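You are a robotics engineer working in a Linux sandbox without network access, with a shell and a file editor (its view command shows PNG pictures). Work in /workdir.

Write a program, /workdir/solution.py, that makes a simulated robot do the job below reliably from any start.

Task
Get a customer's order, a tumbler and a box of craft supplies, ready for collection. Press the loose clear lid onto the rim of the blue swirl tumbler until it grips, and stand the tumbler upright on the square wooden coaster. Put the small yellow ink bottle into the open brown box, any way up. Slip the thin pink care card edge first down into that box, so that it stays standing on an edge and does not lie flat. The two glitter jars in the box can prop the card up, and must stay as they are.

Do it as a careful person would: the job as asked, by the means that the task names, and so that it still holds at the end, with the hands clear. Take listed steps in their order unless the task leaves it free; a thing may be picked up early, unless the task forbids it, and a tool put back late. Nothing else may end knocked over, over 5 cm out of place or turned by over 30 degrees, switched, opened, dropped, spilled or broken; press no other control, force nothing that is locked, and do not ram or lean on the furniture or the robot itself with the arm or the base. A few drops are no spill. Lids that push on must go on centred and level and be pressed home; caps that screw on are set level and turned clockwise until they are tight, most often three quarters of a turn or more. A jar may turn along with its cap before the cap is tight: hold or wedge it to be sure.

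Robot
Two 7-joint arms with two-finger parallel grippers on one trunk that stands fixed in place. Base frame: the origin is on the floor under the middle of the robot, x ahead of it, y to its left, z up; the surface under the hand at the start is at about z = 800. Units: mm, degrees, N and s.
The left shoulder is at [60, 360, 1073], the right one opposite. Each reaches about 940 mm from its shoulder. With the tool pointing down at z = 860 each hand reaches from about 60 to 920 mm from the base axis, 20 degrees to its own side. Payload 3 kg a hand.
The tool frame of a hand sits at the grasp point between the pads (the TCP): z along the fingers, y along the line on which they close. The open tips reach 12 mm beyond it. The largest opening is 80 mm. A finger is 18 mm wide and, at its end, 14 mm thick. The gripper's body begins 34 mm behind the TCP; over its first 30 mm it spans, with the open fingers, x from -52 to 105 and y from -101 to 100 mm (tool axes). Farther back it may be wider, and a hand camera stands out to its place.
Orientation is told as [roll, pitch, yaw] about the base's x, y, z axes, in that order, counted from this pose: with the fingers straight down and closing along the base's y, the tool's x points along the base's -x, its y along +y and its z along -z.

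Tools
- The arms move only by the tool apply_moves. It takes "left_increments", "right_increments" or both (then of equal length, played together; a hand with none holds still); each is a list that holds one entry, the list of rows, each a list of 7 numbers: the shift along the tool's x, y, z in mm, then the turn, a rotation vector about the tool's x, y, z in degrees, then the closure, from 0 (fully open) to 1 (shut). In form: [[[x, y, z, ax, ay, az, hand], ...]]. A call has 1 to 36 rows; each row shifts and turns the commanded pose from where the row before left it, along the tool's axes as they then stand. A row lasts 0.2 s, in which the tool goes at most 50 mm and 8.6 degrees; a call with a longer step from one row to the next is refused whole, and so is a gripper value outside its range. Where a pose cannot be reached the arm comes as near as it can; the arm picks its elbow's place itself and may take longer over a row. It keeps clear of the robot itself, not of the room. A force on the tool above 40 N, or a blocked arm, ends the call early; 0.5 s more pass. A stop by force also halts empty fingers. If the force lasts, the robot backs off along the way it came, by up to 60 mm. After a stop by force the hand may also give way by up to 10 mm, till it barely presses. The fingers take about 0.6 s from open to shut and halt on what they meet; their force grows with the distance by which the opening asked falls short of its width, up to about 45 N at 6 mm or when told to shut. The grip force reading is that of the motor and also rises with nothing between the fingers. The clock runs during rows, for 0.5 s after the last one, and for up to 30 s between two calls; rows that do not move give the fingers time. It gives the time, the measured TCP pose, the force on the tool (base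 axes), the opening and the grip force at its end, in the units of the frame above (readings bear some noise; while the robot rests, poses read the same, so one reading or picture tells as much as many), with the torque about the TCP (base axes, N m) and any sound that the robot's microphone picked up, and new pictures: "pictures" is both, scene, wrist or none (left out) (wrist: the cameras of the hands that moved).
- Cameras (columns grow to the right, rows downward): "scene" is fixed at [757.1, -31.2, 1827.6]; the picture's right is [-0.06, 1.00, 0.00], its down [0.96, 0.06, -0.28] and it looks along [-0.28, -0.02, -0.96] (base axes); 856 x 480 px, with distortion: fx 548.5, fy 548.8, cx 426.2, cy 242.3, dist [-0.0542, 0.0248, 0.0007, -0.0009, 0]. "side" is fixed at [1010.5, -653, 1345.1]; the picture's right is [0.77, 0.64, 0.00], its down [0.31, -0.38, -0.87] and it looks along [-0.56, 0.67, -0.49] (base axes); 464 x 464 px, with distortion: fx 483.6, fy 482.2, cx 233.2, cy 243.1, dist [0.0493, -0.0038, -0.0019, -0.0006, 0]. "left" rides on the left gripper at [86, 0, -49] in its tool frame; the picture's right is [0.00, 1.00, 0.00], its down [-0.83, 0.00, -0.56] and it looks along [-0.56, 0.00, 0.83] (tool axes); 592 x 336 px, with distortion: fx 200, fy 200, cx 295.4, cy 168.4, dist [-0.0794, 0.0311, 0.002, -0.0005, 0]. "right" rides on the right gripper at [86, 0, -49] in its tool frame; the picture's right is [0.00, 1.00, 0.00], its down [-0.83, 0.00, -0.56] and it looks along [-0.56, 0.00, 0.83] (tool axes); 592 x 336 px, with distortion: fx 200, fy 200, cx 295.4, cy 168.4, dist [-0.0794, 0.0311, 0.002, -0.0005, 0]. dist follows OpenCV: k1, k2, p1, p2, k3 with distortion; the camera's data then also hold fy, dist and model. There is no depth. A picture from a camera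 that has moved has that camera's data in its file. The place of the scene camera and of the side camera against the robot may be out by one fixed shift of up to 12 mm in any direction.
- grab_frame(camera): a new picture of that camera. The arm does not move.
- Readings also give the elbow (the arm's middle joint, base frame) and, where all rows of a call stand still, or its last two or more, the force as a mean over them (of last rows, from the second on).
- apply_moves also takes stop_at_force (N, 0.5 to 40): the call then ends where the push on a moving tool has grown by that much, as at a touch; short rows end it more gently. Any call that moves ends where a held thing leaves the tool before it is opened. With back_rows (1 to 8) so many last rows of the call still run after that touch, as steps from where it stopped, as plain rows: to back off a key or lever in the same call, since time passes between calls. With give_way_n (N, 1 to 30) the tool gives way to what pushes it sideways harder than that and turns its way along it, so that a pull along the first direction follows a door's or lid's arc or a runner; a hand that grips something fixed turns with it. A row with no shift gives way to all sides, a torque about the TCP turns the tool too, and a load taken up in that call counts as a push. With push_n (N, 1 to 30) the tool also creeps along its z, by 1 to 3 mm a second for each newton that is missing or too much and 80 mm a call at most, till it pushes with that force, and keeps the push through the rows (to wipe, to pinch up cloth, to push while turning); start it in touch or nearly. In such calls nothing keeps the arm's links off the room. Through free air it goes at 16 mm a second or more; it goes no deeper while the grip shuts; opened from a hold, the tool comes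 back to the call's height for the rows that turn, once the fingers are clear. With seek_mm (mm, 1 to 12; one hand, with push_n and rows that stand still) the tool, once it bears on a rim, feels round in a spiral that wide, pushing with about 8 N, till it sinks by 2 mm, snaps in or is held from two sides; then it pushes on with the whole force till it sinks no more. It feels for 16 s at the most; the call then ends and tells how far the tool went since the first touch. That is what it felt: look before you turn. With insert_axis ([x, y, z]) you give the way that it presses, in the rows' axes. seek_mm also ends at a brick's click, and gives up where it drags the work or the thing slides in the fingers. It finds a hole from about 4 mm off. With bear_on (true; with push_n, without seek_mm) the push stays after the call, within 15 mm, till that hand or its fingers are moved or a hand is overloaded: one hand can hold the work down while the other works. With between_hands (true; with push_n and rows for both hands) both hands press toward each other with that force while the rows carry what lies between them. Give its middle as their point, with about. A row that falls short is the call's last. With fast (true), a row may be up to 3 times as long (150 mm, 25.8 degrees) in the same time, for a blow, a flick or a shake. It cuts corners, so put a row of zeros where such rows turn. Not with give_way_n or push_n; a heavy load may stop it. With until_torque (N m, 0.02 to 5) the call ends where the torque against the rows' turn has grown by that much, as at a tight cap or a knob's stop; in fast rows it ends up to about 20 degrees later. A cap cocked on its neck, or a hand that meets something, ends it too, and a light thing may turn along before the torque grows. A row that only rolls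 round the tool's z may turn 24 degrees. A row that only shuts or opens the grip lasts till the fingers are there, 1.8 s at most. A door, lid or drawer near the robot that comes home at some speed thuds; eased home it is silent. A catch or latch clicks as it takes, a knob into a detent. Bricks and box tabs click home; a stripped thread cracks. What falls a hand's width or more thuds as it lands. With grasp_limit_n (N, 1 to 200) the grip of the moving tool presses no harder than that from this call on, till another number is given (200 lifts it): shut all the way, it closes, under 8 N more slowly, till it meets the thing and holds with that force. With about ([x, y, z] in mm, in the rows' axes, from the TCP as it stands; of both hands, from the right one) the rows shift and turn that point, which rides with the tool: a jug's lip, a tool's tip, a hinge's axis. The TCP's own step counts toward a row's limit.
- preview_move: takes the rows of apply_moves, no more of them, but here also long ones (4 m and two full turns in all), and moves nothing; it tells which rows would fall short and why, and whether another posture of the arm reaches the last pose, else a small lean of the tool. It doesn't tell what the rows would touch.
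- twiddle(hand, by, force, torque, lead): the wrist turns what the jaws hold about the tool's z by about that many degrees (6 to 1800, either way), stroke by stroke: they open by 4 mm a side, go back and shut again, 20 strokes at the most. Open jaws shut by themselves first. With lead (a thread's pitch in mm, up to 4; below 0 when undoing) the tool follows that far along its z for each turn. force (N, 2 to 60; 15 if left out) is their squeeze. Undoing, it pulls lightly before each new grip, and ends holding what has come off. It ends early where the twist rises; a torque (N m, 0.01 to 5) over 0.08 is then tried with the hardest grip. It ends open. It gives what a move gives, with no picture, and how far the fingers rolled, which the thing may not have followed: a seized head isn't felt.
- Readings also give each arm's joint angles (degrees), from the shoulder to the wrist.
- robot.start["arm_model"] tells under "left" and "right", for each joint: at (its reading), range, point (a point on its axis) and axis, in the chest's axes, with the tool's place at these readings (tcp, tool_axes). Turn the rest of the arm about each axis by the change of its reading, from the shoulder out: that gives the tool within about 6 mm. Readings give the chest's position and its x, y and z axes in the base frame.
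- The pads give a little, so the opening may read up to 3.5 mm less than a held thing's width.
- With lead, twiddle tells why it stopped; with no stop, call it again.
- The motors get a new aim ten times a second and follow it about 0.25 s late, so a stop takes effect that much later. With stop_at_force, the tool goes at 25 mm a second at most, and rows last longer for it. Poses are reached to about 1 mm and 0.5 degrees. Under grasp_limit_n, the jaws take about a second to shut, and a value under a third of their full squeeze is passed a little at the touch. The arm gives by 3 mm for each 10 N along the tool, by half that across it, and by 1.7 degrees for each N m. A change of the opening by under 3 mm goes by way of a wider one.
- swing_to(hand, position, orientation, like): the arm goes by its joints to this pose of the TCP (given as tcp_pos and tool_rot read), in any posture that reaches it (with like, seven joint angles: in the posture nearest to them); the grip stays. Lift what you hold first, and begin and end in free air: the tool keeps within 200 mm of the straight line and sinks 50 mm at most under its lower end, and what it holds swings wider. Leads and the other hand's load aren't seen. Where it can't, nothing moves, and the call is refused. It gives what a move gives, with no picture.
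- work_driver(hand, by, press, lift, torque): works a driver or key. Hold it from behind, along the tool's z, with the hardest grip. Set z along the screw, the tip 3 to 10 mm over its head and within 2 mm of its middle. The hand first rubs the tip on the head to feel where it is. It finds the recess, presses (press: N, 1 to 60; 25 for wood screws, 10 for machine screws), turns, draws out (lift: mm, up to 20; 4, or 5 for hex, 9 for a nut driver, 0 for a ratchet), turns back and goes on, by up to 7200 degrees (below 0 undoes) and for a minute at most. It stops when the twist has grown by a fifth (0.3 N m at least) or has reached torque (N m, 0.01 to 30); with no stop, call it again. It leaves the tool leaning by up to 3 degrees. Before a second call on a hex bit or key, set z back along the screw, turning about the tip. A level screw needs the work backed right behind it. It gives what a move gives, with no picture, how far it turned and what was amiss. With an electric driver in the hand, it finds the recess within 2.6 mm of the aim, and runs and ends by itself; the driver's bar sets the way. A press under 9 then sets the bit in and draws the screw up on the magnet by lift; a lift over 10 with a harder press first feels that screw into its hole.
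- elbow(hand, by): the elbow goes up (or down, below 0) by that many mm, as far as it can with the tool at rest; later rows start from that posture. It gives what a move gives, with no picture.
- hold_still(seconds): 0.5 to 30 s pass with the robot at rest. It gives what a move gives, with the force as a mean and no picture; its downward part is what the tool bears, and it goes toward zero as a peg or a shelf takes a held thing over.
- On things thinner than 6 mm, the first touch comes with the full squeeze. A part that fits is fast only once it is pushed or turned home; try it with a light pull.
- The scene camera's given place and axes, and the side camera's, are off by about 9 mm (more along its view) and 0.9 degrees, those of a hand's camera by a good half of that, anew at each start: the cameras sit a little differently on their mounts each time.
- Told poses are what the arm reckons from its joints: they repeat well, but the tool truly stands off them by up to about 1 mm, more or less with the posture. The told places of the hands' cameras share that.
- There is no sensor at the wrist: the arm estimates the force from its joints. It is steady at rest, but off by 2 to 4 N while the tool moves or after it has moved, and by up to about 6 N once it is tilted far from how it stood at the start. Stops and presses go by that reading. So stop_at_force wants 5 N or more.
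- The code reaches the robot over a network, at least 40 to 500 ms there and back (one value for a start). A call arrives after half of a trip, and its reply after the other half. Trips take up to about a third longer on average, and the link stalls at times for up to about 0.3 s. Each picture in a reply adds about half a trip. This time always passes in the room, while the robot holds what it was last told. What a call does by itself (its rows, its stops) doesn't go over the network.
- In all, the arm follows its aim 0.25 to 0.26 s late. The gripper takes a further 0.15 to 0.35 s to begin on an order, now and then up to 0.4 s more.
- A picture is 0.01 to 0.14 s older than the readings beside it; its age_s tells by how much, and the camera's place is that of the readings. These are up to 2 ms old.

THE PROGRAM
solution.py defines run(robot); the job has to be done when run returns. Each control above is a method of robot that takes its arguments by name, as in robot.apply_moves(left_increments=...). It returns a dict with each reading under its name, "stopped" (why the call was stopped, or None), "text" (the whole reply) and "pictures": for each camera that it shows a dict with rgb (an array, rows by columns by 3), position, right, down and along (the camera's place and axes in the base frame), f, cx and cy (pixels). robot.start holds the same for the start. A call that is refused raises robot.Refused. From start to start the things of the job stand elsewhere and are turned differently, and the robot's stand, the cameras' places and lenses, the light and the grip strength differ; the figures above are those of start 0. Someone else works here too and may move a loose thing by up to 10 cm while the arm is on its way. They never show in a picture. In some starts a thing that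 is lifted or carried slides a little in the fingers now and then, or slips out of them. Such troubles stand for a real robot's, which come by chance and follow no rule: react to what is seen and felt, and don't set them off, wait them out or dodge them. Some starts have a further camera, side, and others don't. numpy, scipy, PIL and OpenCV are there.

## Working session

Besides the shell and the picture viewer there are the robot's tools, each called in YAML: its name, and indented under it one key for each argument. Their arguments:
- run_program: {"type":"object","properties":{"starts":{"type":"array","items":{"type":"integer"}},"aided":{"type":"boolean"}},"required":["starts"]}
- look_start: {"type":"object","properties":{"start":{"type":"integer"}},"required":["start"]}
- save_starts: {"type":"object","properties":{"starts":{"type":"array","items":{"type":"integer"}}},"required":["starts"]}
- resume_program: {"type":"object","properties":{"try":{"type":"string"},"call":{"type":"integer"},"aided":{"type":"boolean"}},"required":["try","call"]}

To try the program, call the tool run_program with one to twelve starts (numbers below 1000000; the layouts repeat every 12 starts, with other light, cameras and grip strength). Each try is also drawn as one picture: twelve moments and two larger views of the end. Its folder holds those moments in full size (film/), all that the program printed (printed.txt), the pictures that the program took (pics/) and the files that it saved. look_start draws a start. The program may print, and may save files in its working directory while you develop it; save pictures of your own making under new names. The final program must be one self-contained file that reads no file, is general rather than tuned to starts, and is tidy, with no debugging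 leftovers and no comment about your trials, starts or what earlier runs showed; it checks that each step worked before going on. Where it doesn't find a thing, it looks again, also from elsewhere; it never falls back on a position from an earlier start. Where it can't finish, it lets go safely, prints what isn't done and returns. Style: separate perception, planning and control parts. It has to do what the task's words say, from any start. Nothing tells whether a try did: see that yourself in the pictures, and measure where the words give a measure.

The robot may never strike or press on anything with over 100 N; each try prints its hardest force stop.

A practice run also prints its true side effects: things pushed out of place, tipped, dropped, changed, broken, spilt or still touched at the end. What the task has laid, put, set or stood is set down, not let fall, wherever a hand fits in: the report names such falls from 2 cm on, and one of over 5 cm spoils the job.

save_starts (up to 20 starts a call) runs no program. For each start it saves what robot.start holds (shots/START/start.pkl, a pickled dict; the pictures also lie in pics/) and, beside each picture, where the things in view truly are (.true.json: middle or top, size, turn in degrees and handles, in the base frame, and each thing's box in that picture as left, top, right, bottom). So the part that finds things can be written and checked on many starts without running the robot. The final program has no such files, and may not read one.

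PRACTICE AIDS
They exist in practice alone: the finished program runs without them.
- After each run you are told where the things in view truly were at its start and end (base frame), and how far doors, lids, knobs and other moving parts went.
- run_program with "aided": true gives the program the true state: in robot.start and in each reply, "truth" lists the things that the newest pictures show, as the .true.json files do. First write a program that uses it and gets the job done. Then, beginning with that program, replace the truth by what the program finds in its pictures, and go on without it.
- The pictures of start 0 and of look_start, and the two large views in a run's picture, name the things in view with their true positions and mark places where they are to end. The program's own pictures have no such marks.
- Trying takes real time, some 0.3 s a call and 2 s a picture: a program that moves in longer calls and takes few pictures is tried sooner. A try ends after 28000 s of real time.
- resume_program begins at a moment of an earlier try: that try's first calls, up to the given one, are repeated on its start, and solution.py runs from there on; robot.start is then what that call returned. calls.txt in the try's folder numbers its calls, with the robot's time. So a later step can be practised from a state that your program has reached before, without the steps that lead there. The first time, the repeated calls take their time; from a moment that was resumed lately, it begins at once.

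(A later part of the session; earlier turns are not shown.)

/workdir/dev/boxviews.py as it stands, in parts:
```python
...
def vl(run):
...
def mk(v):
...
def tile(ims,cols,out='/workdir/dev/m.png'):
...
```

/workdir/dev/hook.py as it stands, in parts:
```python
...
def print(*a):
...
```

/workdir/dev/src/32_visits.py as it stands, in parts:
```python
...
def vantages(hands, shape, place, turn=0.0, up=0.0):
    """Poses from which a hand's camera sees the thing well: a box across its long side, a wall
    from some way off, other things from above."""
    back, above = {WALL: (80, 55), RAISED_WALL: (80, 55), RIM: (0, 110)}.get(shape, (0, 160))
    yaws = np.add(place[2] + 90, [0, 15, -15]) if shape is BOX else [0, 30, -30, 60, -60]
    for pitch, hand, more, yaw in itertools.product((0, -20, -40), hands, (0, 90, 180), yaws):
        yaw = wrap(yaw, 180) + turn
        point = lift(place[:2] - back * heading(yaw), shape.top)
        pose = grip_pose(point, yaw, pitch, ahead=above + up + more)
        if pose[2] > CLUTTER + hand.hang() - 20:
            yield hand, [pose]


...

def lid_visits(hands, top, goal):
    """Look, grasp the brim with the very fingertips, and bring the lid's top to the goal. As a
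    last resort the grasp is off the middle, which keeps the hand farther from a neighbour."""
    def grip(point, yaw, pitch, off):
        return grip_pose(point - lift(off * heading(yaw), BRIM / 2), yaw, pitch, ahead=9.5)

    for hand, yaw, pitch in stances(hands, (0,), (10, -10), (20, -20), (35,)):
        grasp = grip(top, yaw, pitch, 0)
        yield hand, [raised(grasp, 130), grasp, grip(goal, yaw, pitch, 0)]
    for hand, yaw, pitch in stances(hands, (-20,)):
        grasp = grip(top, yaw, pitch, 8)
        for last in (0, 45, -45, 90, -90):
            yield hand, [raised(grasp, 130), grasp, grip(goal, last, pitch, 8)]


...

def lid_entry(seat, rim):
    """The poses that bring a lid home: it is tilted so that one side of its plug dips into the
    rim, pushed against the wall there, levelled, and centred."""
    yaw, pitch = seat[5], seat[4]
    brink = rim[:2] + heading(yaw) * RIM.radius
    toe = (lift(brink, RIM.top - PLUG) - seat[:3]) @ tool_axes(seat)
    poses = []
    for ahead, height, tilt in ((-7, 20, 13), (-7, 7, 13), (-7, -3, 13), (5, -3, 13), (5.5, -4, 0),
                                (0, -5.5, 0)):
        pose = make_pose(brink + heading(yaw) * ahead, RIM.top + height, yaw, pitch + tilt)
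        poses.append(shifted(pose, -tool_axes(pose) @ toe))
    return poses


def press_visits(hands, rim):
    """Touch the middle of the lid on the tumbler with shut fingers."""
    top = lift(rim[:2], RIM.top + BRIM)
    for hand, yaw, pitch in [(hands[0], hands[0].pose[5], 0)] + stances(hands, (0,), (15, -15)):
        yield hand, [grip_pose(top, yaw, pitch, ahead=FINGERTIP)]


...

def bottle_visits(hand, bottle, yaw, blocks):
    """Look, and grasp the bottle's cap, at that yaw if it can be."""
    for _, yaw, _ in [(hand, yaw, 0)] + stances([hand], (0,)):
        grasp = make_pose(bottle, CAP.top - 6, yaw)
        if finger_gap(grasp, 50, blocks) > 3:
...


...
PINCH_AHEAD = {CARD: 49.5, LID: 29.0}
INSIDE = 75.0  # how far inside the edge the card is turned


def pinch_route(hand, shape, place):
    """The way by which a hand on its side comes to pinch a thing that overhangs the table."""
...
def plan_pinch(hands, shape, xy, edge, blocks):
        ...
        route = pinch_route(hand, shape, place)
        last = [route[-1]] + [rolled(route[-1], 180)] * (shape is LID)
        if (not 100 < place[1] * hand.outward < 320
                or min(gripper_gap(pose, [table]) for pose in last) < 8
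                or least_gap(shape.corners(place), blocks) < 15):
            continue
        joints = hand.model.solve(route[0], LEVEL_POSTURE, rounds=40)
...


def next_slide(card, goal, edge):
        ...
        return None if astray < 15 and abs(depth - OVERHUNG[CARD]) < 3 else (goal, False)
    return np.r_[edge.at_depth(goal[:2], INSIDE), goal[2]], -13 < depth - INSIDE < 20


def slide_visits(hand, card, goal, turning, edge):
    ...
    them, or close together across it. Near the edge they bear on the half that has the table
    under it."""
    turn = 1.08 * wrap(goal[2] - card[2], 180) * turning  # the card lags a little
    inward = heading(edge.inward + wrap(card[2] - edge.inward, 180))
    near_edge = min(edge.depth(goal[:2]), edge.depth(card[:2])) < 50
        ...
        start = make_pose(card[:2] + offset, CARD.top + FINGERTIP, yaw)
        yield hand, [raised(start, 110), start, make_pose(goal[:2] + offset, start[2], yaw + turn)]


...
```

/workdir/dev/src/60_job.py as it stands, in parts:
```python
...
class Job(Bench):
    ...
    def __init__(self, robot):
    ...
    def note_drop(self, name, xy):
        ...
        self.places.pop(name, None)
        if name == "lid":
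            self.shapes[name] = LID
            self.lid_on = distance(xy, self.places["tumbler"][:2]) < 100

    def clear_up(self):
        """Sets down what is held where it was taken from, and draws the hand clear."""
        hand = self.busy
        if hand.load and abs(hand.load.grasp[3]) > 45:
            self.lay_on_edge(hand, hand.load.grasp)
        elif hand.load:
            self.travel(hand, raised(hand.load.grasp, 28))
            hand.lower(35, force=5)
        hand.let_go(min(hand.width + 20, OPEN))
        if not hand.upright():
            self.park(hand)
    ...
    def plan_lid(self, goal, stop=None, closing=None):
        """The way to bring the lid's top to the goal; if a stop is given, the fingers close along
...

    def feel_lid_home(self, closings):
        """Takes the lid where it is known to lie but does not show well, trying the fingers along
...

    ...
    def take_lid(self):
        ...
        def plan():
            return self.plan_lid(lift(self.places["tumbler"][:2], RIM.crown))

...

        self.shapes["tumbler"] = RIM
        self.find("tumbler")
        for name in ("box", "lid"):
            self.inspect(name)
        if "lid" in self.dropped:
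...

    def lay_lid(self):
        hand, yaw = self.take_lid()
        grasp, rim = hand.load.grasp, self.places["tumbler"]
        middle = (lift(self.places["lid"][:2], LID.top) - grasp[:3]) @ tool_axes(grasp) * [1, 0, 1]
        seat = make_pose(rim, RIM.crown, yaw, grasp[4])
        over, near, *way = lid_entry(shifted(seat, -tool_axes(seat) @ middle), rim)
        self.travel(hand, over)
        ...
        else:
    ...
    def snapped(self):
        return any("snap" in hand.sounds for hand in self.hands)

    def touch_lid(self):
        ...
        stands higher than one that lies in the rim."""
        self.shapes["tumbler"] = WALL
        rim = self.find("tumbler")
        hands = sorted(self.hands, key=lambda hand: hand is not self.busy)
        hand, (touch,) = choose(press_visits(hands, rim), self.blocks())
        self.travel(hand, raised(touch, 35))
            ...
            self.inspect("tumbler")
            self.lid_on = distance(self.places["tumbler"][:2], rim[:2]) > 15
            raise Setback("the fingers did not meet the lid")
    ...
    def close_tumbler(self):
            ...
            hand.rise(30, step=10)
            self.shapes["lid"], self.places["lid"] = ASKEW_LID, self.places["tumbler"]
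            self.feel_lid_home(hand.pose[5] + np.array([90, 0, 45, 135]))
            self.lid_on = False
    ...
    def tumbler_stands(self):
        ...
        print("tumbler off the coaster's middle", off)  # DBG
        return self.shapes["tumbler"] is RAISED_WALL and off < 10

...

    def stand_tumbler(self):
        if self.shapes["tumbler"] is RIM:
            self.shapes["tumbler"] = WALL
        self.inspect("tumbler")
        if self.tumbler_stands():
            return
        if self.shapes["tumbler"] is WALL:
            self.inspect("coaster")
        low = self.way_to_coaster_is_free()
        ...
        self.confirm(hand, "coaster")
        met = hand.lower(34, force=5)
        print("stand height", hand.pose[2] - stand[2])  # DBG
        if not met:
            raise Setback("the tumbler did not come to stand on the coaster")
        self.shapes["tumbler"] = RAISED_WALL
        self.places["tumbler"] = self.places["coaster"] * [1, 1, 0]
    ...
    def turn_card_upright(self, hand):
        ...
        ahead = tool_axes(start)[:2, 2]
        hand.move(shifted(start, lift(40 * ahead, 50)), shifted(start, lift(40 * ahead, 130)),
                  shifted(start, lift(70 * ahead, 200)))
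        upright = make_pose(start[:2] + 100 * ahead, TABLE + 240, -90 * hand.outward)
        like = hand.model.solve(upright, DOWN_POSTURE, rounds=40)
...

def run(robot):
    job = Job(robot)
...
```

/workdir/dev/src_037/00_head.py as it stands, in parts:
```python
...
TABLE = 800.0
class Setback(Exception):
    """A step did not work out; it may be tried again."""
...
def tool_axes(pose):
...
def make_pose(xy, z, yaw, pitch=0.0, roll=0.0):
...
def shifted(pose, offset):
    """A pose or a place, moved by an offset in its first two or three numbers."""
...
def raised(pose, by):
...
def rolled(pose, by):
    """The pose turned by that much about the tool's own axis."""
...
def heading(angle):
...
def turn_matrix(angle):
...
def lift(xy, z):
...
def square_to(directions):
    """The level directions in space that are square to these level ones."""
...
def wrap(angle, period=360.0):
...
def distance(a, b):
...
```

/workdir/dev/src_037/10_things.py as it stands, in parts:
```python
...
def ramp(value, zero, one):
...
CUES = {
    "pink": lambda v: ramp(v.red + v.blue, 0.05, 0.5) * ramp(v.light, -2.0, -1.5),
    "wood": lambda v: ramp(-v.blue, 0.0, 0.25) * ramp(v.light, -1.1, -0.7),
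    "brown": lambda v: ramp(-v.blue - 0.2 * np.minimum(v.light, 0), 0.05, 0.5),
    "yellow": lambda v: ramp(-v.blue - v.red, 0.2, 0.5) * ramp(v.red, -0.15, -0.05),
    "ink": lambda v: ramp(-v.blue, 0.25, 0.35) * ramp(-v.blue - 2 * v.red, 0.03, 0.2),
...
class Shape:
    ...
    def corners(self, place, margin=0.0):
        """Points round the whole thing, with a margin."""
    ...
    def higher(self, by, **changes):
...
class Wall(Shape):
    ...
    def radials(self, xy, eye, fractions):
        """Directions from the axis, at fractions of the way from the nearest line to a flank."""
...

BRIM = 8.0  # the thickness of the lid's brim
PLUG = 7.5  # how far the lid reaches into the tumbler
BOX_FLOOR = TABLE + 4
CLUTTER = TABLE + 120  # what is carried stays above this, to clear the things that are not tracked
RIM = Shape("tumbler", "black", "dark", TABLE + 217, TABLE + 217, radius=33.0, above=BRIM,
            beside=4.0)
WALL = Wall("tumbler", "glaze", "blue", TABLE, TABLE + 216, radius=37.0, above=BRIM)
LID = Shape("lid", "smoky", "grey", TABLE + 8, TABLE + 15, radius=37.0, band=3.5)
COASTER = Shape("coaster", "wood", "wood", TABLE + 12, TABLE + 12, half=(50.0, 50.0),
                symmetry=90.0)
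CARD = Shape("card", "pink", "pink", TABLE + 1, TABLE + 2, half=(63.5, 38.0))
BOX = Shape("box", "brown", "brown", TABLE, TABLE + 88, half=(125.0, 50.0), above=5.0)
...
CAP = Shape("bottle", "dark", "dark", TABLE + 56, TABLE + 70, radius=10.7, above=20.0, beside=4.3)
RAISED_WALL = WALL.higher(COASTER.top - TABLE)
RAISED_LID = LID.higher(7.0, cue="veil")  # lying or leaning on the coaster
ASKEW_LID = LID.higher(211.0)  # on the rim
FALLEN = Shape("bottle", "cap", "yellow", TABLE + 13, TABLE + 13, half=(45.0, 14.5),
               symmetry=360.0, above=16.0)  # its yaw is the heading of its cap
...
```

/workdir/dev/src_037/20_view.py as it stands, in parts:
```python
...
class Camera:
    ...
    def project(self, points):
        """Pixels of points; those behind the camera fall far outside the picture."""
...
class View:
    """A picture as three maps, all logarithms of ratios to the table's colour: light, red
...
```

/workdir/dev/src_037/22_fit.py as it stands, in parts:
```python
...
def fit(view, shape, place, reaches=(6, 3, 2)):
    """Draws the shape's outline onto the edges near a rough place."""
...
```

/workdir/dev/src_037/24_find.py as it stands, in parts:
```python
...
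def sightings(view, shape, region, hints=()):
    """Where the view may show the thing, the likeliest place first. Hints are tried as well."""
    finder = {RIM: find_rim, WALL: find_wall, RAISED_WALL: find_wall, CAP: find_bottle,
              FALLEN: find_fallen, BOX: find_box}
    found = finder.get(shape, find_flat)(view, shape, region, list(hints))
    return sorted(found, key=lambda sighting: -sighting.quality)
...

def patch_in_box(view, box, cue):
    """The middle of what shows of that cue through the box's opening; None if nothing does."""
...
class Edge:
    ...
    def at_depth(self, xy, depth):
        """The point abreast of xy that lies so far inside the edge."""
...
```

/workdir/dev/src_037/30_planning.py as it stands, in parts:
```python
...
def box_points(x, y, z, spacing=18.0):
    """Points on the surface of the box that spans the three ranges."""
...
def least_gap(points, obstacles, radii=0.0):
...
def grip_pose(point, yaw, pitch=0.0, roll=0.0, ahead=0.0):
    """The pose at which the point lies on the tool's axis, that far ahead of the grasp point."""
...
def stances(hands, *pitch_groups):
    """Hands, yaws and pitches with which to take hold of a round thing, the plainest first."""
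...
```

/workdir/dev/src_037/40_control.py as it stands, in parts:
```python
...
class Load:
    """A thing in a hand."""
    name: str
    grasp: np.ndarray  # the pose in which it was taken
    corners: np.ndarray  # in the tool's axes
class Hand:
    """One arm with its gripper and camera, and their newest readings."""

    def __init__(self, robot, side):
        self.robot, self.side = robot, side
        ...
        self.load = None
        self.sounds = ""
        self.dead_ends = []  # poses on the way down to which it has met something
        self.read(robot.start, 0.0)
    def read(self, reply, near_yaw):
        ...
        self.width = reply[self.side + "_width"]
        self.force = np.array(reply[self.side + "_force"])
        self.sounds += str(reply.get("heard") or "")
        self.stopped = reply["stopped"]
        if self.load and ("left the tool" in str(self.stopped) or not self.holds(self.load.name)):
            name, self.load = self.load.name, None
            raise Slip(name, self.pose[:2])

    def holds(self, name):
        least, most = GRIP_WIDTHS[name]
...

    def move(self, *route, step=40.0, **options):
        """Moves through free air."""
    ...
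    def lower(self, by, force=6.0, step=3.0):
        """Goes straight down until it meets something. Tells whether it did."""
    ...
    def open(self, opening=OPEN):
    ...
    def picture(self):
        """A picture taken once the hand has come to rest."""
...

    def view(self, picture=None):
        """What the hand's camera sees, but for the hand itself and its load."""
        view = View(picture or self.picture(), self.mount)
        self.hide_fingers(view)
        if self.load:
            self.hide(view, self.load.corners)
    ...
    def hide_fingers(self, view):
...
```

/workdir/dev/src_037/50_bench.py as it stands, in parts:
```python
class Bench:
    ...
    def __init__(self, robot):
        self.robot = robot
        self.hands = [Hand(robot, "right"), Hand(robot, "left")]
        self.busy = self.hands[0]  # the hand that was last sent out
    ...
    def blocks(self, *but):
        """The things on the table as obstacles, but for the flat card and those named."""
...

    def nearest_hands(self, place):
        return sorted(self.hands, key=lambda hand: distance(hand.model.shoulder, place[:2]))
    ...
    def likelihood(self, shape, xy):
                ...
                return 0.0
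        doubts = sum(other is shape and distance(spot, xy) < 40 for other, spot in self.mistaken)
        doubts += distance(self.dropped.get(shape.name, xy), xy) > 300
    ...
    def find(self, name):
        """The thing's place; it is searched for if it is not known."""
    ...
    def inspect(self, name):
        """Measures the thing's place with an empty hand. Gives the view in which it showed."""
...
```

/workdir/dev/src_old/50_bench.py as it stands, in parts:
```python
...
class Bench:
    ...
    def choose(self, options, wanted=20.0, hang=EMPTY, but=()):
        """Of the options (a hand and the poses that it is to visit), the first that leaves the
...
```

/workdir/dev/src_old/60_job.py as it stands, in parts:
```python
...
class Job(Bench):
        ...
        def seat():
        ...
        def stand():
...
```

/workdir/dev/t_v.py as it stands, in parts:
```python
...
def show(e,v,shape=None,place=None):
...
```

```bash
cd /workdir; for r in 023_start38 025_start25 025_start41 025_start48 025_start52 036_start71 042_start108; do echo $r; n=$(grep -m1 'stand height' runs/$r/trace.txt | awk -F'[][]' '{print $2}'); awk -F'[][]' -v n=$n '$2>=n-5 && $2<=n+4' runs/$r/trace.txt | grep 'true tumbler' | cut -c1-110; done; grep -h 'EVENT thud\|EVENT None' runs/0[234]*/trace.txt | wc -l; ls runs/042_start105/pics | head -80 | tr '\n' ' '
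```

```text
023_start38
[182]       true tumbler [ 543. -241.  936.   43.    0.]  in right [ 0.8  0.1 90.9] w 73.2
[185]       true tumbler [ 543. -241.  935.   43.    0.]  in right [ 0.9  0.4 90.6] w 73.2
025_start25
[109]       true tumbler [525.  62. 939.  29.   0.]  in right [-59.9  47.3 -40.2] w 71.7
[110]       true tumbler [ 943. -270.  933.   -8.    0.]  in right [  4.4 -29.9 -88. ] w 71.1
[113]       true tumbler [ 943. -271.  921.   -8.    1.]  in right [ -1.2 -19.1 -90.7] w 71.7
[114]       true tumbler [ 942. -270.  920.   -8.    0.]  in right [ -1.8 -15.2 -92.6] w 80.1
025_start41
[98]       true tumbler [ 618. -155.  920.  -90.    3.]  in right [  3.9  -5.2 110. ] w 74.3
[99]       true tumbler [ 585. -289.  921.  -91.    2.]  in right [  3.7  -4.8 111.1] w 74.3
[104]       true tumbler [ 584. -296.  920.  -91.    0.] 
025_start48
[99]       true tumbler [ 591. -220.  926.  149.    0.]  in right [  0.3  -0.7 103.6] w 72.8
[100]       true tumbler [ 718. -238.  926.  149.    0.]  in right [  0.8  -0.7 103.9] w 72.8
[103]       true tumbler [ 718. -238.  920.  149.    0.]  in right [  1.2  -1.1 104.3] w 72.8
025_start52
[97]       true tumbler [ 539. -323.  924. -179.    1.]  in right [  1.8   2.5 104.6] w 72.4
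[98]       true tumbler [ 654. -236.  926. -179.    1.]  in right [  2.1   2.  104.5] w 72.4
[101]       true tumbler [ 654. -236.  921. -179.    1.]  in right [  2.3   2.  104.5] w 72.4
[102]       true tumbler [ 654. -232.  920. -179.    0.]  in right [  1.8   5.4 105.2] w 79.9
[103]       true tumbler [ 654. -212.  920. -179.    0.] 
036_start71
[124]       true tumbler [ 679. -314.  935.   78.    0.]  in right [  3.5   0.3 103.9] w 71.6
[125]       true tumbler [ 599. -177.  935.   78.    0.]  in right [  3.5   0.5 104.1] w 71.6
[128]       true tumbler [ 599. -177.  921.   78.    0.]  in right [  3.4  -0.3 103.4] w 71.6
[129]       true tumbler [ 599. -181.  920.   78.    0.]  in right [  3.5  -4.3 104.3] w 80.0
042_start108
[105]       true tumbler [ 590. -222.  947.  148.    1.]  in right [ 1.3  1.2 91.5] w 73.2
[106]       true tumbler [ 716. -239.  947.  153.    0.]  in right [ 3.4  0.3 92.4] w 71.8
[109]       true tumbler [ 716. -239.  920.  153.    0.]  in right [ 3.2  0.3 93.3] w 71.8
24
000_left.json 000_left.png 000_right.json 000_right.png 000_scene.json 000_scene.png 000_side.json 000_side.png 006_scene.json 006_scene.png 008_right.json 008_right.png 010_left.json 010_left.png 014_right.json 014_right.png 018_right.json 018_right.png 022_right.json 022_right.png 026_right.json 026_right.png 032_left.json 032_left.png 036_left.json 036_left.png 040_left.json 040_left.png 044_left.json 044_left.png 048_left.json 048_left.png 056_right.json 056_right.png 060_right.json 060_right.png 063_right.json 063_right.png 067_right.json 067_right.png 072_right.json 072_right.png 093_right.json 093_right.png 113_right.json 113_right.png 117_right.json 117_right.png 120_right.json 120_right.png 124_right.json 124_right.png 133_right.json 133_right.png 141_scene.json 141_scene.png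 143_right.json 143_right.png 145_left.json 145_left.png 148_right.json 148_right.png 152_right.json 152_right.png 155_right.json 155_right.png 158_right.json 158_right.png 162_right.json 162_right.png 165_right.json 165_right.png 174_right.json 174_right.png 182_right.json 182_right.png 187_right.json 187_right.png 191_right.json 191_right.png 
```

```bash
cd /workdir/dev; cat > t_lean.py <<'E'
from boxviews import *
ims=[]
for run in ('042_start102','042_start101','025_start41','042_start105'):
    V=[v for v in vl(run) if v['shape']=='coaster' and v.get('refit')]
    v=V[-1] if run.endswith('105') else V[0]; ims.append(v['pic']['rgb']); print(run,v['n'],v['true']['tumbler'])
tile(ims,2)
E
python t_lean.py
```

```text
042_start102 118 [ 649. -314.  933.  -46.    4.]
042_start101 116 [ 587. -285.  948.  -90.    0.]
025_start41 101 [ 585. -289.  921.  -91.    3.]
042_start105 145 [ 515. -204.  932.  150.   15.]
```

View /workdir/dev/m.png

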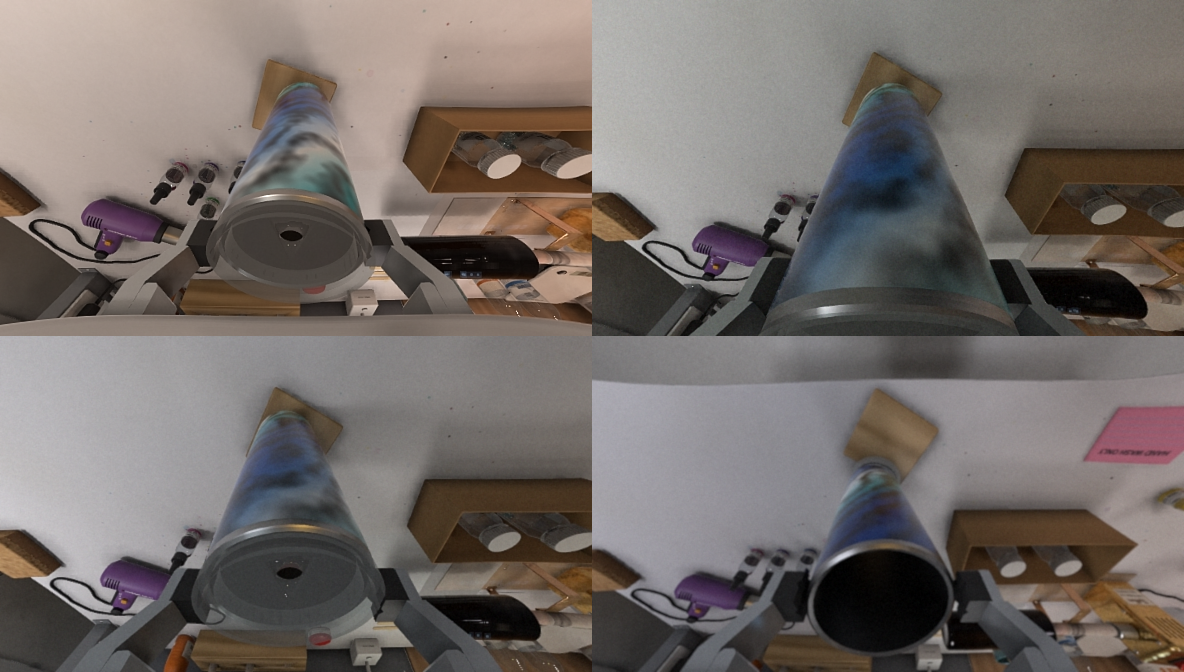

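```bash
cd /workdir/dev; cat > t_lean2.py <<'E'
from boxviews import *
class Foot(Wall):
    def contour(self, place, eye):
        arc = self.radials(place[:2], eye, np.linspace(-1, 1, 48))
        return lift(place[:2] + arc * self.radius, self.low), arc, square_to(arc)
ims=[]; E=[]
for f in sorted(glob.glob('/workdir/runs/0[234]*/views.pkl')):
    run=f.split('/')[3]
    if int(run[:3])<25: continue
    for v in vl(run):
        if v['shape']!='coaster' or not v.get('refit') or v['axes'][2,2]>-0.7: continue
        t=v['true']['tumbler']; w=mk(v); w.clear[:]=1
        z=t[2]-108
        sh=Foot("tumbler","glaze","blue",z+2,z+60,radius=36.5)
        starts_=[v['last']+[dx,dy,0] for dx,dy in ((0,0),(12,0),(-12,0),(0,12),(0,-12))]
        S=sorted((fit(w,sh,p,(8,4,3,2)) for p in starts_),key=lambda s:-s.borne_out)
        s=S[0]; e=s.place[:2]-t[:2]; s0=fit(w,sh,v['last'],(12,8,4,2))
        E.append(e)
        if np.hypot(*e)>2.5 or s.borne_out<0.85 or distance(s0.place,s.place)>1: print(run,v['n'],'tilt',t[4],'err',e,'off',s.place[:2]-v['last'][:2],'b %.2f'%s.borne_out,'| single',s0.place[:2]-v['last'][:2],'%.2f'%s0.borne_out)
print(len(E),np.median(E,0),np.percentile(np.abs(E),80,axis=0))
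E
python t_lean2.py
```

```text
025_start38 100 tilt 0.0 err [9.42 4.89] off [5.69 5.01] b 0.60 | single [-2.13 -1.31] 0.60
025_start41 101 tilt 3.0 err [-1.18 -4.22] off [-4.66 -7.84] b 0.92 | single [-4.66 -7.84] 0.92
025_start48 102 tilt 0.0 err [2.05 2.53] off [1.33 1.63] b 0.85 | single [1.33 1.63] 0.85
025_start50 100 tilt 0.0 err [ 0.29 -2.75] off [-2.42 -3.53] b 0.60 | single [-2.46 -3.41] 0.54
025_start51 100 tilt 1.0 err [ 1.42 -2.82] off [ 1.49 -4.54] b 0.90 | single [ 1.42 -4.6 ] 0.85
025_start52 100 tilt 1.0 err [ 2.14 -0.33] off [1.36 1.5 ] b 0.77 | single [1.59 1.31] 0.71
025_start52 128 tilt 0.0 err [ 1.84 -0.24] off [0.28 0.13] b 0.83 | single [0.41 0.17] 0.81
026_start53 191 tilt 0.0 err [-0.81  1.85] off [-2.81  0.79] b 0.83 | single [-2.78  0.79] 0.77
036_start66 108 tilt 0.0 err [ 0.07 -1.68] off [ 0.3  -2.19] b 0.67 | single [ 0.32 -2.2 ] 0.67
036_start71 127 tilt 0.0 err [1.58 1.48] off [-2.12  2.15] b 0.83 | single [2.2  2.22] 0.44
036_start74 116 tilt 0.0 err [1.29 0.14] off [-1.17 -0.64] b 0.75 | single [-1.14 -0.72] 0.71
041_start66 104 tilt 0.0 err [ 0.15 -0.62] off [ 0.49 -0.67] b 0.67 | single [ 0.49 -0.67] 0.65
041_start71 128 tilt 0.0 err [1.7  0.51] off [-1.02  0.46] b 0.81 | single [3.94 0.13] 0.35
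041_start74 122 tilt 0.0 err [2.3  0.38] off [-1.15  0.61] b 0.79 | single [-1.11  0.4 ] 0.75
042_start100 100 tilt 0.0 err [ 0.64 -0.03] off [ 2.11 -0.28] b 0.81 | single [2.12 0.19] 0.79
042_start102 118 tilt 4.0 err [1.28 6.41] off [ 1.34 12.33] b 0.85 | single [ 1.34 12.33] 0.85
042_start103 101 tilt 0.0 err [ 1.55 -0.53] off [ 0.62 -0.23] b 0.77 | single [ 0.62 -0.23] 0.77
042_start104 106 tilt 0.0 err [ 2.21 -2.56] off [ 1.43 -4.2 ] b 0.62 | single [ 1.44 -4.21] 0.60
042_start105 108 tilt 0.0 err [-101.97  137.9 ] off [-21.2    1.27] b 0.29 | single [0. 0.] 0.00
042_start105 145 tilt 15.0 err [-37.56  11.79] off [0. 0.] b 0.00 | single [0. 0.] 0.00
042_start107 128 tilt 0.0 err [ 2.78 -0.35] off [ 1.6 -0.2] b 0.81 | single [6.56 1.43] 0.48
042_start110 102 tilt 0.0 err [9.04 2.46] off [3.75 3.44] b 0.62 | single [-3.8  -0.84] 0.60
47 [1.03 0.1 ] [2.01 2.37]
```

```bash
cd /workdir/dev; cat > t_lean3.py <<'E'
from boxviews import *
ims=[]; cues=[]
for run,n in (('025_start38',100),('042_start110',102),('042_start104',106),('025_start50',100),('042_start107',128)):
    v=[v for v in vl(run) if v['n']==n][0]; w=mk(v); w.clear[:]=1; t=v['true']['tumbler']
    u=np.int32(w.camera.project(np.r_[t[:2],t[2]-108])); c=lambda im: cv2.resize(im[u[1]-55:u[1]+25,u[0]-40:u[0]+40],(280,280),interpolation=cv2.INTER_CUBIC)
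    ims.append(c(v['pic']['rgb'])); cues.append(c(cv2.cvtColor(np.uint8(np.clip(128+100*(w.blue-w.red),0,255)),cv2.COLOR_GRAY2RGB)))
tile(ims+cues,5)
E
python t_lean3.py
```

```text
(no output)
```

View /workdir/dev/m.png

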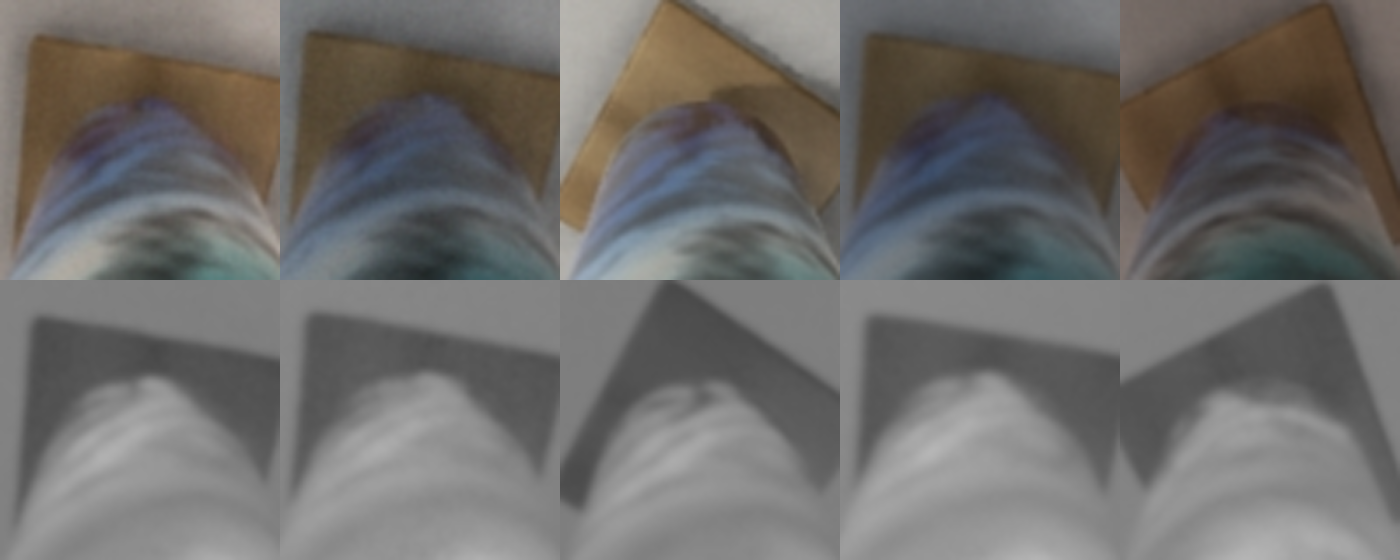

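```bash
cd /workdir/dev; cat > t_lean4.py <<'E'
from boxviews import *
class Foot(Wall):
    def contour(self, place, eye):
        arc = self.radials(place[:2], eye, np.linspace(-1, 1, 48))
        return lift(place[:2] + arc * self.radius, self.low), arc, square_to(arc)
class Foot2(Wall):
    def contour(self, place, eye):
        arc = self.radials(place[:2], eye, np.r_[np.linspace(-1, 1, 32),np.repeat([-1,1],16)])
        z=self.low+np.r_[np.zeros(32),np.tile(np.linspace(3,50,16),2)]
        return lift(place[:2] + arc * self.radius, z), arc, np.vstack([square_to(arc[:32]),[[0,0,1]]*32])
D=[]
for f in sorted(glob.glob('/workdir/runs/0[234]*/views.pkl')):
    run=f.split('/')[3]
    if int(run[:3])<25 or run=='042_start105': continue
    for v in vl(run):
        if v['shape']!='coaster' or not v.get('refit') or v['axes'][2,2]>-0.7: continue
        w=mk(v); w.clear[:]=1; D.append((run,v,w))
C={'glaze':CUES['glaze'],'notwood':lambda v:1-CUES['wood'](v),'notbrown':lambda v:1-CUES['brown'](v)}
for a,b in ((-0.7,-0.3),(-0.6,-0.2),(-0.8,-0.4),(-0.9,-0.2),(-0.5,-0.1)): C[f'br{a}{b}']=lambda v,a=a,b=b: ramp(v.blue-v.red,a,b)
CUES.update(C)
for cls in (Foot,Foot2):
  for k in C:
    E=[];S=[]
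    for run,v,w in D:
        t=v['true']['tumbler']; z=t[2]-108; sh=cls("tumbler",k,"blue",z+2,z+60,radius=36.5)
        s=fit(w,sh,v['last'],(12,8,4,2))
        if t[4]>2: S.append((s.place[:2]-v['last'][:2]).round(1))
        else: E.append(np.r_[s.place[:2]-t[:2],s.borne_out])
    E=np.array(E); print(cls.__name__,k,'med',np.median(E,0),'p80',np.percentile(np.abs(E[:,:2]),80,axis=0),'max',np.abs(E[:,:2]).max(0),'minb %.2f'%E[:,2].min(),S)
E
python t_lean4.py
```

```text
Foot glaze med [ 1.07 -0.07  0.88] p80 [1.92 1.7 ] max [7.74 2.88] minb 0.35 [array([-4.7, -7.8]), array([ 1.3, 12.3])]
Foot notwood med [ 0.9  -0.61  0.92] p80 [1.67 1.53] max [2.72 2.57] minb 0.65 [array([ -4.6, -10.6]), array([ 1.1, 11.3])]
Foot notbrown med [ 0.91 -0.88  0.88] p80 [1.63 1.75] max [2.59 3.48] minb 0.50 [array([-4.1, -9.9]), array([ 1. , 11.5])]
Foot br-0.7-0.3 med [-0.34 -0.84  0.81] p80 [1.41 1.57] max [2.35 2.82] minb 0.54 [array([-6.3, -9.2]), array([-0.4, 12.1])]
Foot br-0.6-0.2 med [ 0.19 -0.77  0.92] p80 [1.42 1.31] max [1.9  3.32] minb 0.69 [array([-4.9, -9.1]), array([-0.1, 11.9])]
Foot br-0.8-0.4 med [-1.17 -0.49  0.12] p80 [2.71 3.03] max [5.29 5.58] minb 0.00 [array([0., 0.]), array([-1. , 10.5])]
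Foot br-0.9-0.2 med [ 0.19 -0.77  0.85] p80 [1.37 1.34] max [1.9  3.47] minb 0.62 [array([-5.3, -9.3]), array([ 0.1, 12.2])]
Foot br-0.5-0.1 med [ 0.52 -0.8   0.9 ] p80 [1.54 1.4 ] max [1.96 3.32] minb 0.54 [array([-4.6, -9.7]), array([ 0.4, 12.2])]
Foot2 glaze med [ 1.33 -0.76  0.83] p80 [2.33 1.55] max [5.42 2.61] minb 0.62 [array([-5.3, -8.2]), array([ 1.3, 11.2])]
Foot2 notwood med [ 1.69 -0.59  0.84] p80 [2.82 1.25] max [3.79 1.74] minb 0.70 [array([-4. , -9.1]), array([ 1.2, 11.3])]
Foot2 notbrown med [ 1.64 -0.74  0.83] p80 [2.39 1.33] max [3.45 2.2 ] minb 0.66 [array([-3.7, -9. ]), array([ 1.1, 10.8])]
Foot2 br-0.7-0.3 med [-0.28 -1.28  0.58] p80 [1.25 1.95] max [2.26 3.03] minb 0.36 [array([-6.4, -9.4]), array([-0.3, 11.5])]
Foot2 br-0.6-0.2 med [ 0.94 -0.78  0.75] p80 [1.82 1.52] max [3.39 3.1 ] minb 0.52 [array([-5.2, -9. ]), array([ 0. , 10.8])]
Foot2 br-0.8-0.4 med [-1.08 -0.97  0.06] p80 [2.64 2.51] max [5.29 5.03] minb 0.00 [array([0., 0.]), array([-1. , 10.4])]
Foot2 br-0.9-0.2 med [ 0.59 -1.07  0.64] p80 [1.28 1.66] max [2.41 3.47] minb 0.45 [array([-5.4, -9.4]), array([ 0.2, 11.7])]
Foot2 br-0.5-0.1 med [ 1.43 -0.6   0.83] p80 [2.15 1.42] max [3.2  2.43] minb 0.62 [array([-4.1, -8.7]), array([ 0.4, 10.7])]
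```

```bash
cd /workdir/dev; python - <<'E'
def edit(p,*pairs):
    s=open(p).read()
    for a,b in pairs:
        assert s.count(a)==1,(p,a,s.count(a))
        s=s.replace(a,b)
    open(p,'w').write(s)
edit('src/10_things.py',
('''    "brown":''','''    "no wood": lambda v: 1 - CUES["wood"](v),
    "brown":'''),
('''

BRIM = 8.0''','''

class Base(Wall):
    """The near arc of an upright cylinder's lower end."""

    def contour(self, place, eye):
        arc = self.radials(place[:2], eye, np.linspace(-1, 1, 48))
        return lift(place[:2] + arc * self.radius, self.low), arc, square_to(arc)


BRIM = 8.0'''),
('''RAISED_LID = LID''','''BASE = Base("tumbler", "no wood", "blue", COASTER.top + 2, COASTER.top + 60, radius=36.5)
RAISED_LID = LID'''))
edit('src/24_find.py',
('''    finder = {RIM: find_rim, WALL: find_wall, RAISED_WALL: find_wall, CAP: find_bottle,
              FALLEN: find_fallen, BOX: find_box}
    found = finder.get(shape, find_flat)(view, shape, region, list(hints))''','''    finder = {RIM.cue: find_rim, WALL.cue: find_wall, CAP.cue: find_bottle,
              FALLEN.cue: find_fallen, BOX.cue: find_box}
    found = finder.get(shape.cue, find_flat)(view, shape, region, list(hints))'''),
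('''def patch_in_box''','''def base_offset(view, coaster):
    """How far off the coaster's middle the held tumbler's base stands; 0 if it does not show."""
    sighting = fit(view, BASE, coaster, (12, 8, 4, 2))
    return (sighting.place - coaster)[:2] * (sighting.borne_out > 0.45)


def patch_in_box'''))
edit('src/32_visits.py',
('''{WALL: (80, 55), RAISED_WALL: (80, 55), RIM: (0, 110)}.get(shape, (0, 160))''','''{WALL.cue: (80, 55), RIM.cue: (0, 110)}.get(shape.cue, (0, 160))'''),
('''def lid_visits(hands, top, goal):
    """Look, grasp the brim with the very fingertips, and bring the lid's top to the goal. As a
    last resort the grasp is off the middle, which keeps the hand farther from a neighbour."""
    def grip(point, yaw, pitch, off):
        return grip_pose(point - lift(off * heading(yaw), BRIM / 2), yaw, pitch, ahead=9.5)

    for hand, yaw, pitch in stances(hands, (0,), (10, -10), (20, -20), (35,)):
        grasp = grip(top, yaw, pitch, 0)
        yield hand, [raised(grasp, 130), grasp, grip(goal, yaw, pitch, 0)]
    for hand, yaw, pitch in stances(hands, (-20,)):
        grasp = grip(top, yaw, pitch, 8)
        for last in (0, 45, -45, 90, -90):
            yield hand, [raised(grasp, 130), grasp, grip(goal, last, pitch, 8)]
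''','''def brim_grip(top, yaw, pitch, off=0.0):
    """The pose in which the very fingertips hold the brim of the lid with that top, so far off its
    middle."""
    return grip_pose(top - lift(off * heading(yaw), BRIM / 2), yaw, pitch, ahead=9.5)


def lid_visits(hands, top, goal):
    """Look, grasp the brim, and bring the lid's top to the goal. As a last resort the grasp is off
    the middle, which keeps the hand farther from a neighbour."""
    for hand, yaw, pitch in stances(hands, (0,), (10, -10), (20, -20), (35,)):
        grasp = brim_grip(top, yaw, pitch)
        yield hand, [raised(grasp, 130), grasp, brim_grip(goal, yaw, pitch)]
    for hand, yaw, pitch in stances(hands, (-20,)):
        grasp = brim_grip(top, yaw, pitch, 8)
        for last in (0, 45, -45, 90, -90):
            yield hand, [raised(grasp, 130), grasp, brim_grip(goal, last, pitch, 8)]


def lid_rests(hand, tops):
    """Lay the lid that the hand holds down with its top at one of these points."""
    for top, (_, yaw, pitch) in itertools.product(tops, stances([hand], (0,))):
        yield hand, [brim_grip(top, yaw, pitch)]
'''),
('''def lid_entry(seat, rim):
    """The poses that bring a lid home: it is tilted so that one side of its plug dips into the
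    rim, pushed against the wall there, levelled, and centred."""
    yaw, pitch = seat[5], seat[4]
    brink = rim[:2] + heading(yaw) * RIM.radius
    toe = (lift(brink, RIM.top - PLUG) - seat[:3]) @ tool_axes(seat)''','''def lid_entry(seat, top):
    """The poses that bring a lid's top to that point: the lid is tilted so that one side of its
    plug dips into the rim, pushed against the wall there, levelled, and centred."""
    yaw, pitch, rim = seat[5], seat[4], top[2] - BRIM
    brink = top[:2] + heading(yaw) * RIM.radius
    toe = (lift(brink, rim - PLUG) - seat[:3]) @ tool_axes(seat)'''),
('''ahead, RIM.top + height, yaw''','''ahead, rim + height, yaw'''),
('''def press_visits(hands, rim):
    """Touch the middle of the lid on the tumbler with shut fingers."""
    top = lift(rim[:2], RIM.top + BRIM)
''','''def press_visits(hands, top):
    """Touch the middle of the lid's top with shut fingers."""
'''),
('''def bottle_visits''','''def righted(pose, offset):
    """The pose that plumbs a held tumbler whose base is off by that much."""
    x, y = np.degrees(offset @ turn_matrix(pose[5]) / (pose[2] - COASTER.top))
    return pose + [0, 0, 0, -y, x, 0]


def bottle_visits'''),
('''        last = [route[-1]] + [rolled(route[-1], 180)] * (shape is LID)
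''','''        last = [route[-1]] + [rolled(route[-1], 180)] * (shape is LID)
        pivot = lift([edge.at_depth(place[:2], INSIDE)], TABLE + 50)
'''),
('''                or least_gap(shape.corners(place), blocks) < 15):''','''                or least_gap(shape.corners(place), blocks) < 15
                or (shape is CARD and least_gap(pivot, blocks) < TURNING_ROOM)):'''),
('''is turned

''','''is turned
TURNING_ROOM = 120.0  # round the hand that turns it

'''),
('''depth - INSIDE < 20''','''depth - INSIDE < 6'''),
('''    under it."""
    turn = 1.08 * wrap(goal[2] - card[2], 180) * turning  # the card lags a little
''','''    under it. They go a little too far, since the card lags behind them."""
    turn = 1.08 * wrap(goal[2] - card[2], 180) * turning
    lead = (goal - card)[:2] * min(0.2, 7 / max(distance(goal[:2], card[:2]), 1))
'''),
('''        yield hand, [raised(start, 110), start, make_pose(goal[:2] + offset, start[2], yaw + turn)]''','''        end = make_pose(goal[:2] + offset + lead, start[2], yaw + turn)
        yield hand, [raised(start, 110), start, end]'''))
edit('src/40_control.py',
('''  # the pose in which it was taken''','''  # the pose in which it was taken up; None if it came off another thing'''),
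('''    def __init__(self, robot, side):''','''    def __init__(self, robot, side, sounds):'''),
('''        self.sounds = ""
''','''        self.sounds = sounds  # all that the robot has heard
'''),
('''        self.sounds += str(reply.get("heard") or "")
        self.stopped = reply["stopped"]
        if self.load and ("left the tool" in str(self.stopped) or not self.holds(self.load.name)):
            name''','''        self.stopped = reply["stopped"]
        heard = str(reply.get("heard") or "")
        self.sounds += [sound for sound in ("snap", "pop") if sound in heard]
        if self.load and ("left the tool" in str(self.stopped) or not self.holds(self.load.name)
                          or (self.load.name == "tumbler" and "pop" in heard)):
            name'''),
('''# all that the robot has heard''','''# the lid's snaps and pops, as either hand's readings tell of them'''),
('''        self.force = np.array(reply[self.side + "_force"])
''','''        self.force = np.array(reply[self.side + "_force"])  # DBG
'''),
('''    def view(self, picture=None):
        """What the hand's camera sees, but for the hand itself and its load."""
        view = View(picture or self.picture(), self.mount)
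        self.hide_fingers(view)
        if self.load:''','''    def view(self, picture=None, with_load=False):
        """What the hand's camera sees, but for the hand itself and, as a rule, its load."""
        view = View(picture or self.picture(), self.mount)
        self.hide_fingers(view)
        if self.load and not with_load:'''))
edit('src/50_bench.py',
('''        self.hands = [Hand(robot, "right"), Hand(robot, "left")]''','''        self.sounds = []
        self.hands = [Hand(robot, side, self.sounds) for side in ("right", "left")]'''),
('''other is shape and''','''other == shape and'''),
('''    def nearest_hands''','''    def on_tumbler(self, shape):
        """A shape that goes with the tumbler, raised if the tumbler stands on the coaster."""
        return shape.higher(self.shapes["tumbler"].foot - TABLE)

    def nearest_hands'''))
edit('src/60_job.py',
('''        if name == "lid":
            self.shapes[name] = LID
            self.lid_on = distance(xy, self.places["tumbler"][:2]) < 100

    def clear_up(self):
        """Sets down what is held where it was taken from, and draws the hand clear."""
        hand = self.busy
''','''        if name == "lid":
            self.shapes[name] = LID
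            self.lid_on = "tumbler" in self.places and distance(xy, self.lid_seat()[:2]) < 100
        elif name == "tumbler" and not self.snapped():  # it has slid out from under its lid
            self.note_drop("lid", xy)
            if self.busy.upright() and self.busy.holds("lid"):
                self.busy.load = Load("lid", None, box_points((-40, 40), (-40, 40), (10, 32), 80))

    def clear_up(self):
        """Sets down what is held, as a rule where it was taken from, and draws the hand clear."""
        hand = next((hand for hand in self.hands if hand.load), self.busy)
        if hand.load and hand.load.grasp is None:
            hand.load.grasp = self.plan_lid_rest(hand)
'''),
('''    def feel_lid_home''','''    def plan_lid_rest(self, hand):
        """The pose in which to lay down a lid that has come off: where it first lay, or else on
        the coaster."""
        self.find("tumbler")
        tops = [lift(self.homes["lid"], LID.top),
                lift(self.find("coaster")[:2], COASTER.top + LID.top - TABLE)]
        _, (rest,) = choose(lid_rests(hand, tops), self.blocks(), wanted=12)
        self.dropped["lid"] = rest[:2]
        return rest

    def lid_seat(self):
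        """Where the middle of the lid's top is once it is on the tumbler."""
        return lift(self.find("tumbler")[:2], self.on_tumbler(RIM).crown)

    def feel_lid_home'''),
('''self.plan_lid(lift(self.places["tumbler"][:2], RIM.crown))''','''self.plan_lid(self.lid_seat())'''),
('''        self.shapes["tumbler"] = RIM
        self.find("tumbler")
''','''        self.find("tumbler")
        self.shapes["tumbler"] = self.on_tumbler(RIM)
'''),
('''        grasp, rim = hand.load.grasp, self.places["tumbler"]''','''        grasp, top = hand.load.grasp, self.lid_seat()'''),
('''make_pose(rim, RIM.crown, yaw, grasp[4])''','''make_pose(top, top[2], yaw, grasp[4])'''),
('''@ middle), rim)''','''@ middle), top)'''),
('''        return any("snap" in hand.sounds for hand in self.hands)''','''        return self.sounds[-1:] == ["snap"]'''),
('''        self.shapes["tumbler"] = WALL
        rim = self.find("tumbler")
''','''        self.shapes["tumbler"] = self.on_tumbler(WALL)
        top = self.lid_seat()
'''),
('''press_visits(hands, rim)''','''press_visits(hands, top)'''),
('''distance(self.places["tumbler"][:2], rim[:2]) > 15''','''distance(self.lid_seat(), top) > 15'''),
('''            self.shapes["lid"], self.places["lid"] = ASKEW_LID, self.places["tumbler"]
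''','''            self.shapes["lid"] = self.on_tumbler(ASKEW_LID)
            self.places["lid"] = self.places["tumbler"]
'''),
('''is RAISED_WALL and off < 10''','''== RAISED_WALL and off < 10'''),
('''    def stand_tumbler(self):
        if self.shapes["tumbler"] is RIM:
            self.shapes["tumbler"] = WALL
        self.inspect("tumbler")
        if self.tumbler_stands():
            return
        if self.shapes["tumbler"] is WALL:
''','''    def lower_tumbler(self, hand):
        """Lowers the tumbler onto the coaster; anew if it is seen to hang askew in the fingers."""
        for last_try in (False, False, True):
            if not hand.lower(34, force=5):
                raise Setback("the tumbler did not come to stand on the coaster")
            if last_try or not hand.upright():
                return
            offset = base_offset(hand.view(with_load=True), self.places["coaster"])
            print("stand height", hand.pose[2] - 1012, "base", offset)  # DBG
            if np.hypot(*offset) < 5:
                return
            hand.move(raised(hand.pose, 10), raised(righted(hand.pose, offset), 10), step=4, turn=1)

    def stand_tumbler(self):
        if "tumbler" in self.dropped and not self.snapped():
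            self.close_tumbler()
        self.shapes["tumbler"] = self.on_tumbler(WALL)
        self.inspect("tumbler")
        if self.tumbler_stands():
            return
        if self.shapes["tumbler"] == WALL:
'''),
('''        met = hand.lower(34, force=5)
        print("stand height", hand.pose[2] - stand[2])  # DBG
        if not met:
            raise Setback("the tumbler did not come to stand on the coaster")
''','''        self.lower_tumbler(hand)
'''),
('''        hand.move(shifted(start, lift(40 * ahead, 50)), shifted(start, lift(40 * ahead, 130)),
                  shifted(start, lift(70 * ahead, 200)))
        upright = make_pose(start[:2] + 100 * ahead, TABLE + 240,''','''        hand.move(shifted(start, lift(40 * ahead, 50)), shifted(start, lift(40 * ahead, 130)),
                  shifted(start, lift(100 * ahead, 200)))
        upright = make_pose(start[:2] + 130 * ahead, TABLE + 250,'''),
('''    def move(self''','''    def move(self''') if False else ('''def run(robot):''','''def run(robot):'''))
E
grep -n ' is [A-Z]\| is not [A-Z]' src/*.py | grep -v None; awk 'length>100' src/*.py; grep -n 'hand.force\|\.force' src/*.py; cat mk_resume.py; cat e2.py | head -60
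```

```text
src/32_visits.py:17:    yaws = np.add(place[2] + 90, [0, 15, -15]) if shape is BOX else [0, 30, -30, 60, -60]
src/32_visits.py:170:        last = [route[-1]] + [rolled(route[-1], 180)] * (shape is LID)
src/32_visits.py:175:                or (shape is CARD and least_gap(pivot, blocks) < TURNING_ROOM)):
src/60_job.py:415:        if self.shapes["bottle"] is FALLEN:
src/40_control.py:34:        self.force = np.array(reply[self.side + "_force"])  # DBG
src/60_job.py:288:            print("pressed", hand.force, hand.sounds)  # DBG
"""usage: mk_resume.py RUN 'steps' 'extra python' -> e4.py"""
from load import *
import sys
V=pickle.load(open(f'/workdir/runs/{sys.argv[1]}/views.pkl','rb'))
ms=[]
for v in V:
    p=v['pic']; A=np.array([p['right'],p['down'],p['along']]).T
    m=np.r_[A.T@(v['position']-p['position']),Rotation.from_matrix(A.T@v['axes']).as_rotvec(degrees=True)]
    if np.abs(m[:3]).max()>0.05 and not any(np.abs(m-o).max()<0.05 for o in ms): ms.append(m)
print(ms)
open('e4.py','w').write(f'''
def run(robot):
    job=Job(robot)
    for h,m in zip(job.hands,{[m.tolist() for m in ms[:2]]}): h.mount=np.array(m)
    {sys.argv[3]}
    for h in job.hands: h.open()
    job.survey()
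    for name in job.shapes: job.pick_out(name,job.survey_views,0.8)
    print(job.places)
    for step in {sys.argv[2].split()}:
        if not job.attempt(getattr(job,step)): print('Not done',step)
    job.attempt(job.finish)
''')

# ---- experiment: staged drops ----
class _Dropper:
    """Stages a drop by opening the fingers at a random time after the first take of a thing."""
    def __init__(s,robot,job_ref,plan):
        s.r=robot; s.start=robot.start; s.Refused=robot.Refused; s.job=job_ref; s.plan=plan; s.t={}
    def __getattr__(s,n): return getattr(s.r,n)
    def apply_moves(s,**kw):
        key=[k for k in kw if k.endswith('increments')][0]
        hand=[h for h in s.job[0].hands if key.startswith(h.side)][0]
        if hand.load and hand.load.name in s.plan:
            name=hand.load.name; rows=kw[key][0]; t=s.t.get(name,0.0)
            k=int((s.plan[name]-t)/0.2)
            s.t[name]=t+0.2*len(rows)+0.7
            if k<len(rows):
                k=max(k-2,0); rows=(rows+[[0]*7]*4)[:k+4]
                kw[key]=[[r if i<k else r[:6]+[0.0] for i,r in enumerate(rows)]]
                print('EVENT staged drop',name,round(s.plan.pop(name),1),hand.pose)
        return s.r.apply_moves(**kw)
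def run(robot):
    rng=np.random.default_rng(int(abs(robot.start['left_tcp_pos'][0]*977+robot.start['right_tcp_pos'][1]*131)))
    plan=dict(lid=rng.uniform(2.5,6.5),tumbler=rng.uniform(1.5,4.5),bottle=rng.uniform(1.8,4.0))
    ref=[]; job=Job(_Dropper(robot,ref,plan)); ref.append(job)
    if job.attempt(job.look_round):
        for step in (job.close_tumbler,job.pack_bottle):
            if not job.attempt(step,tries=4): print('Not done',step.__name__)
    job.attempt(job.finish)
```

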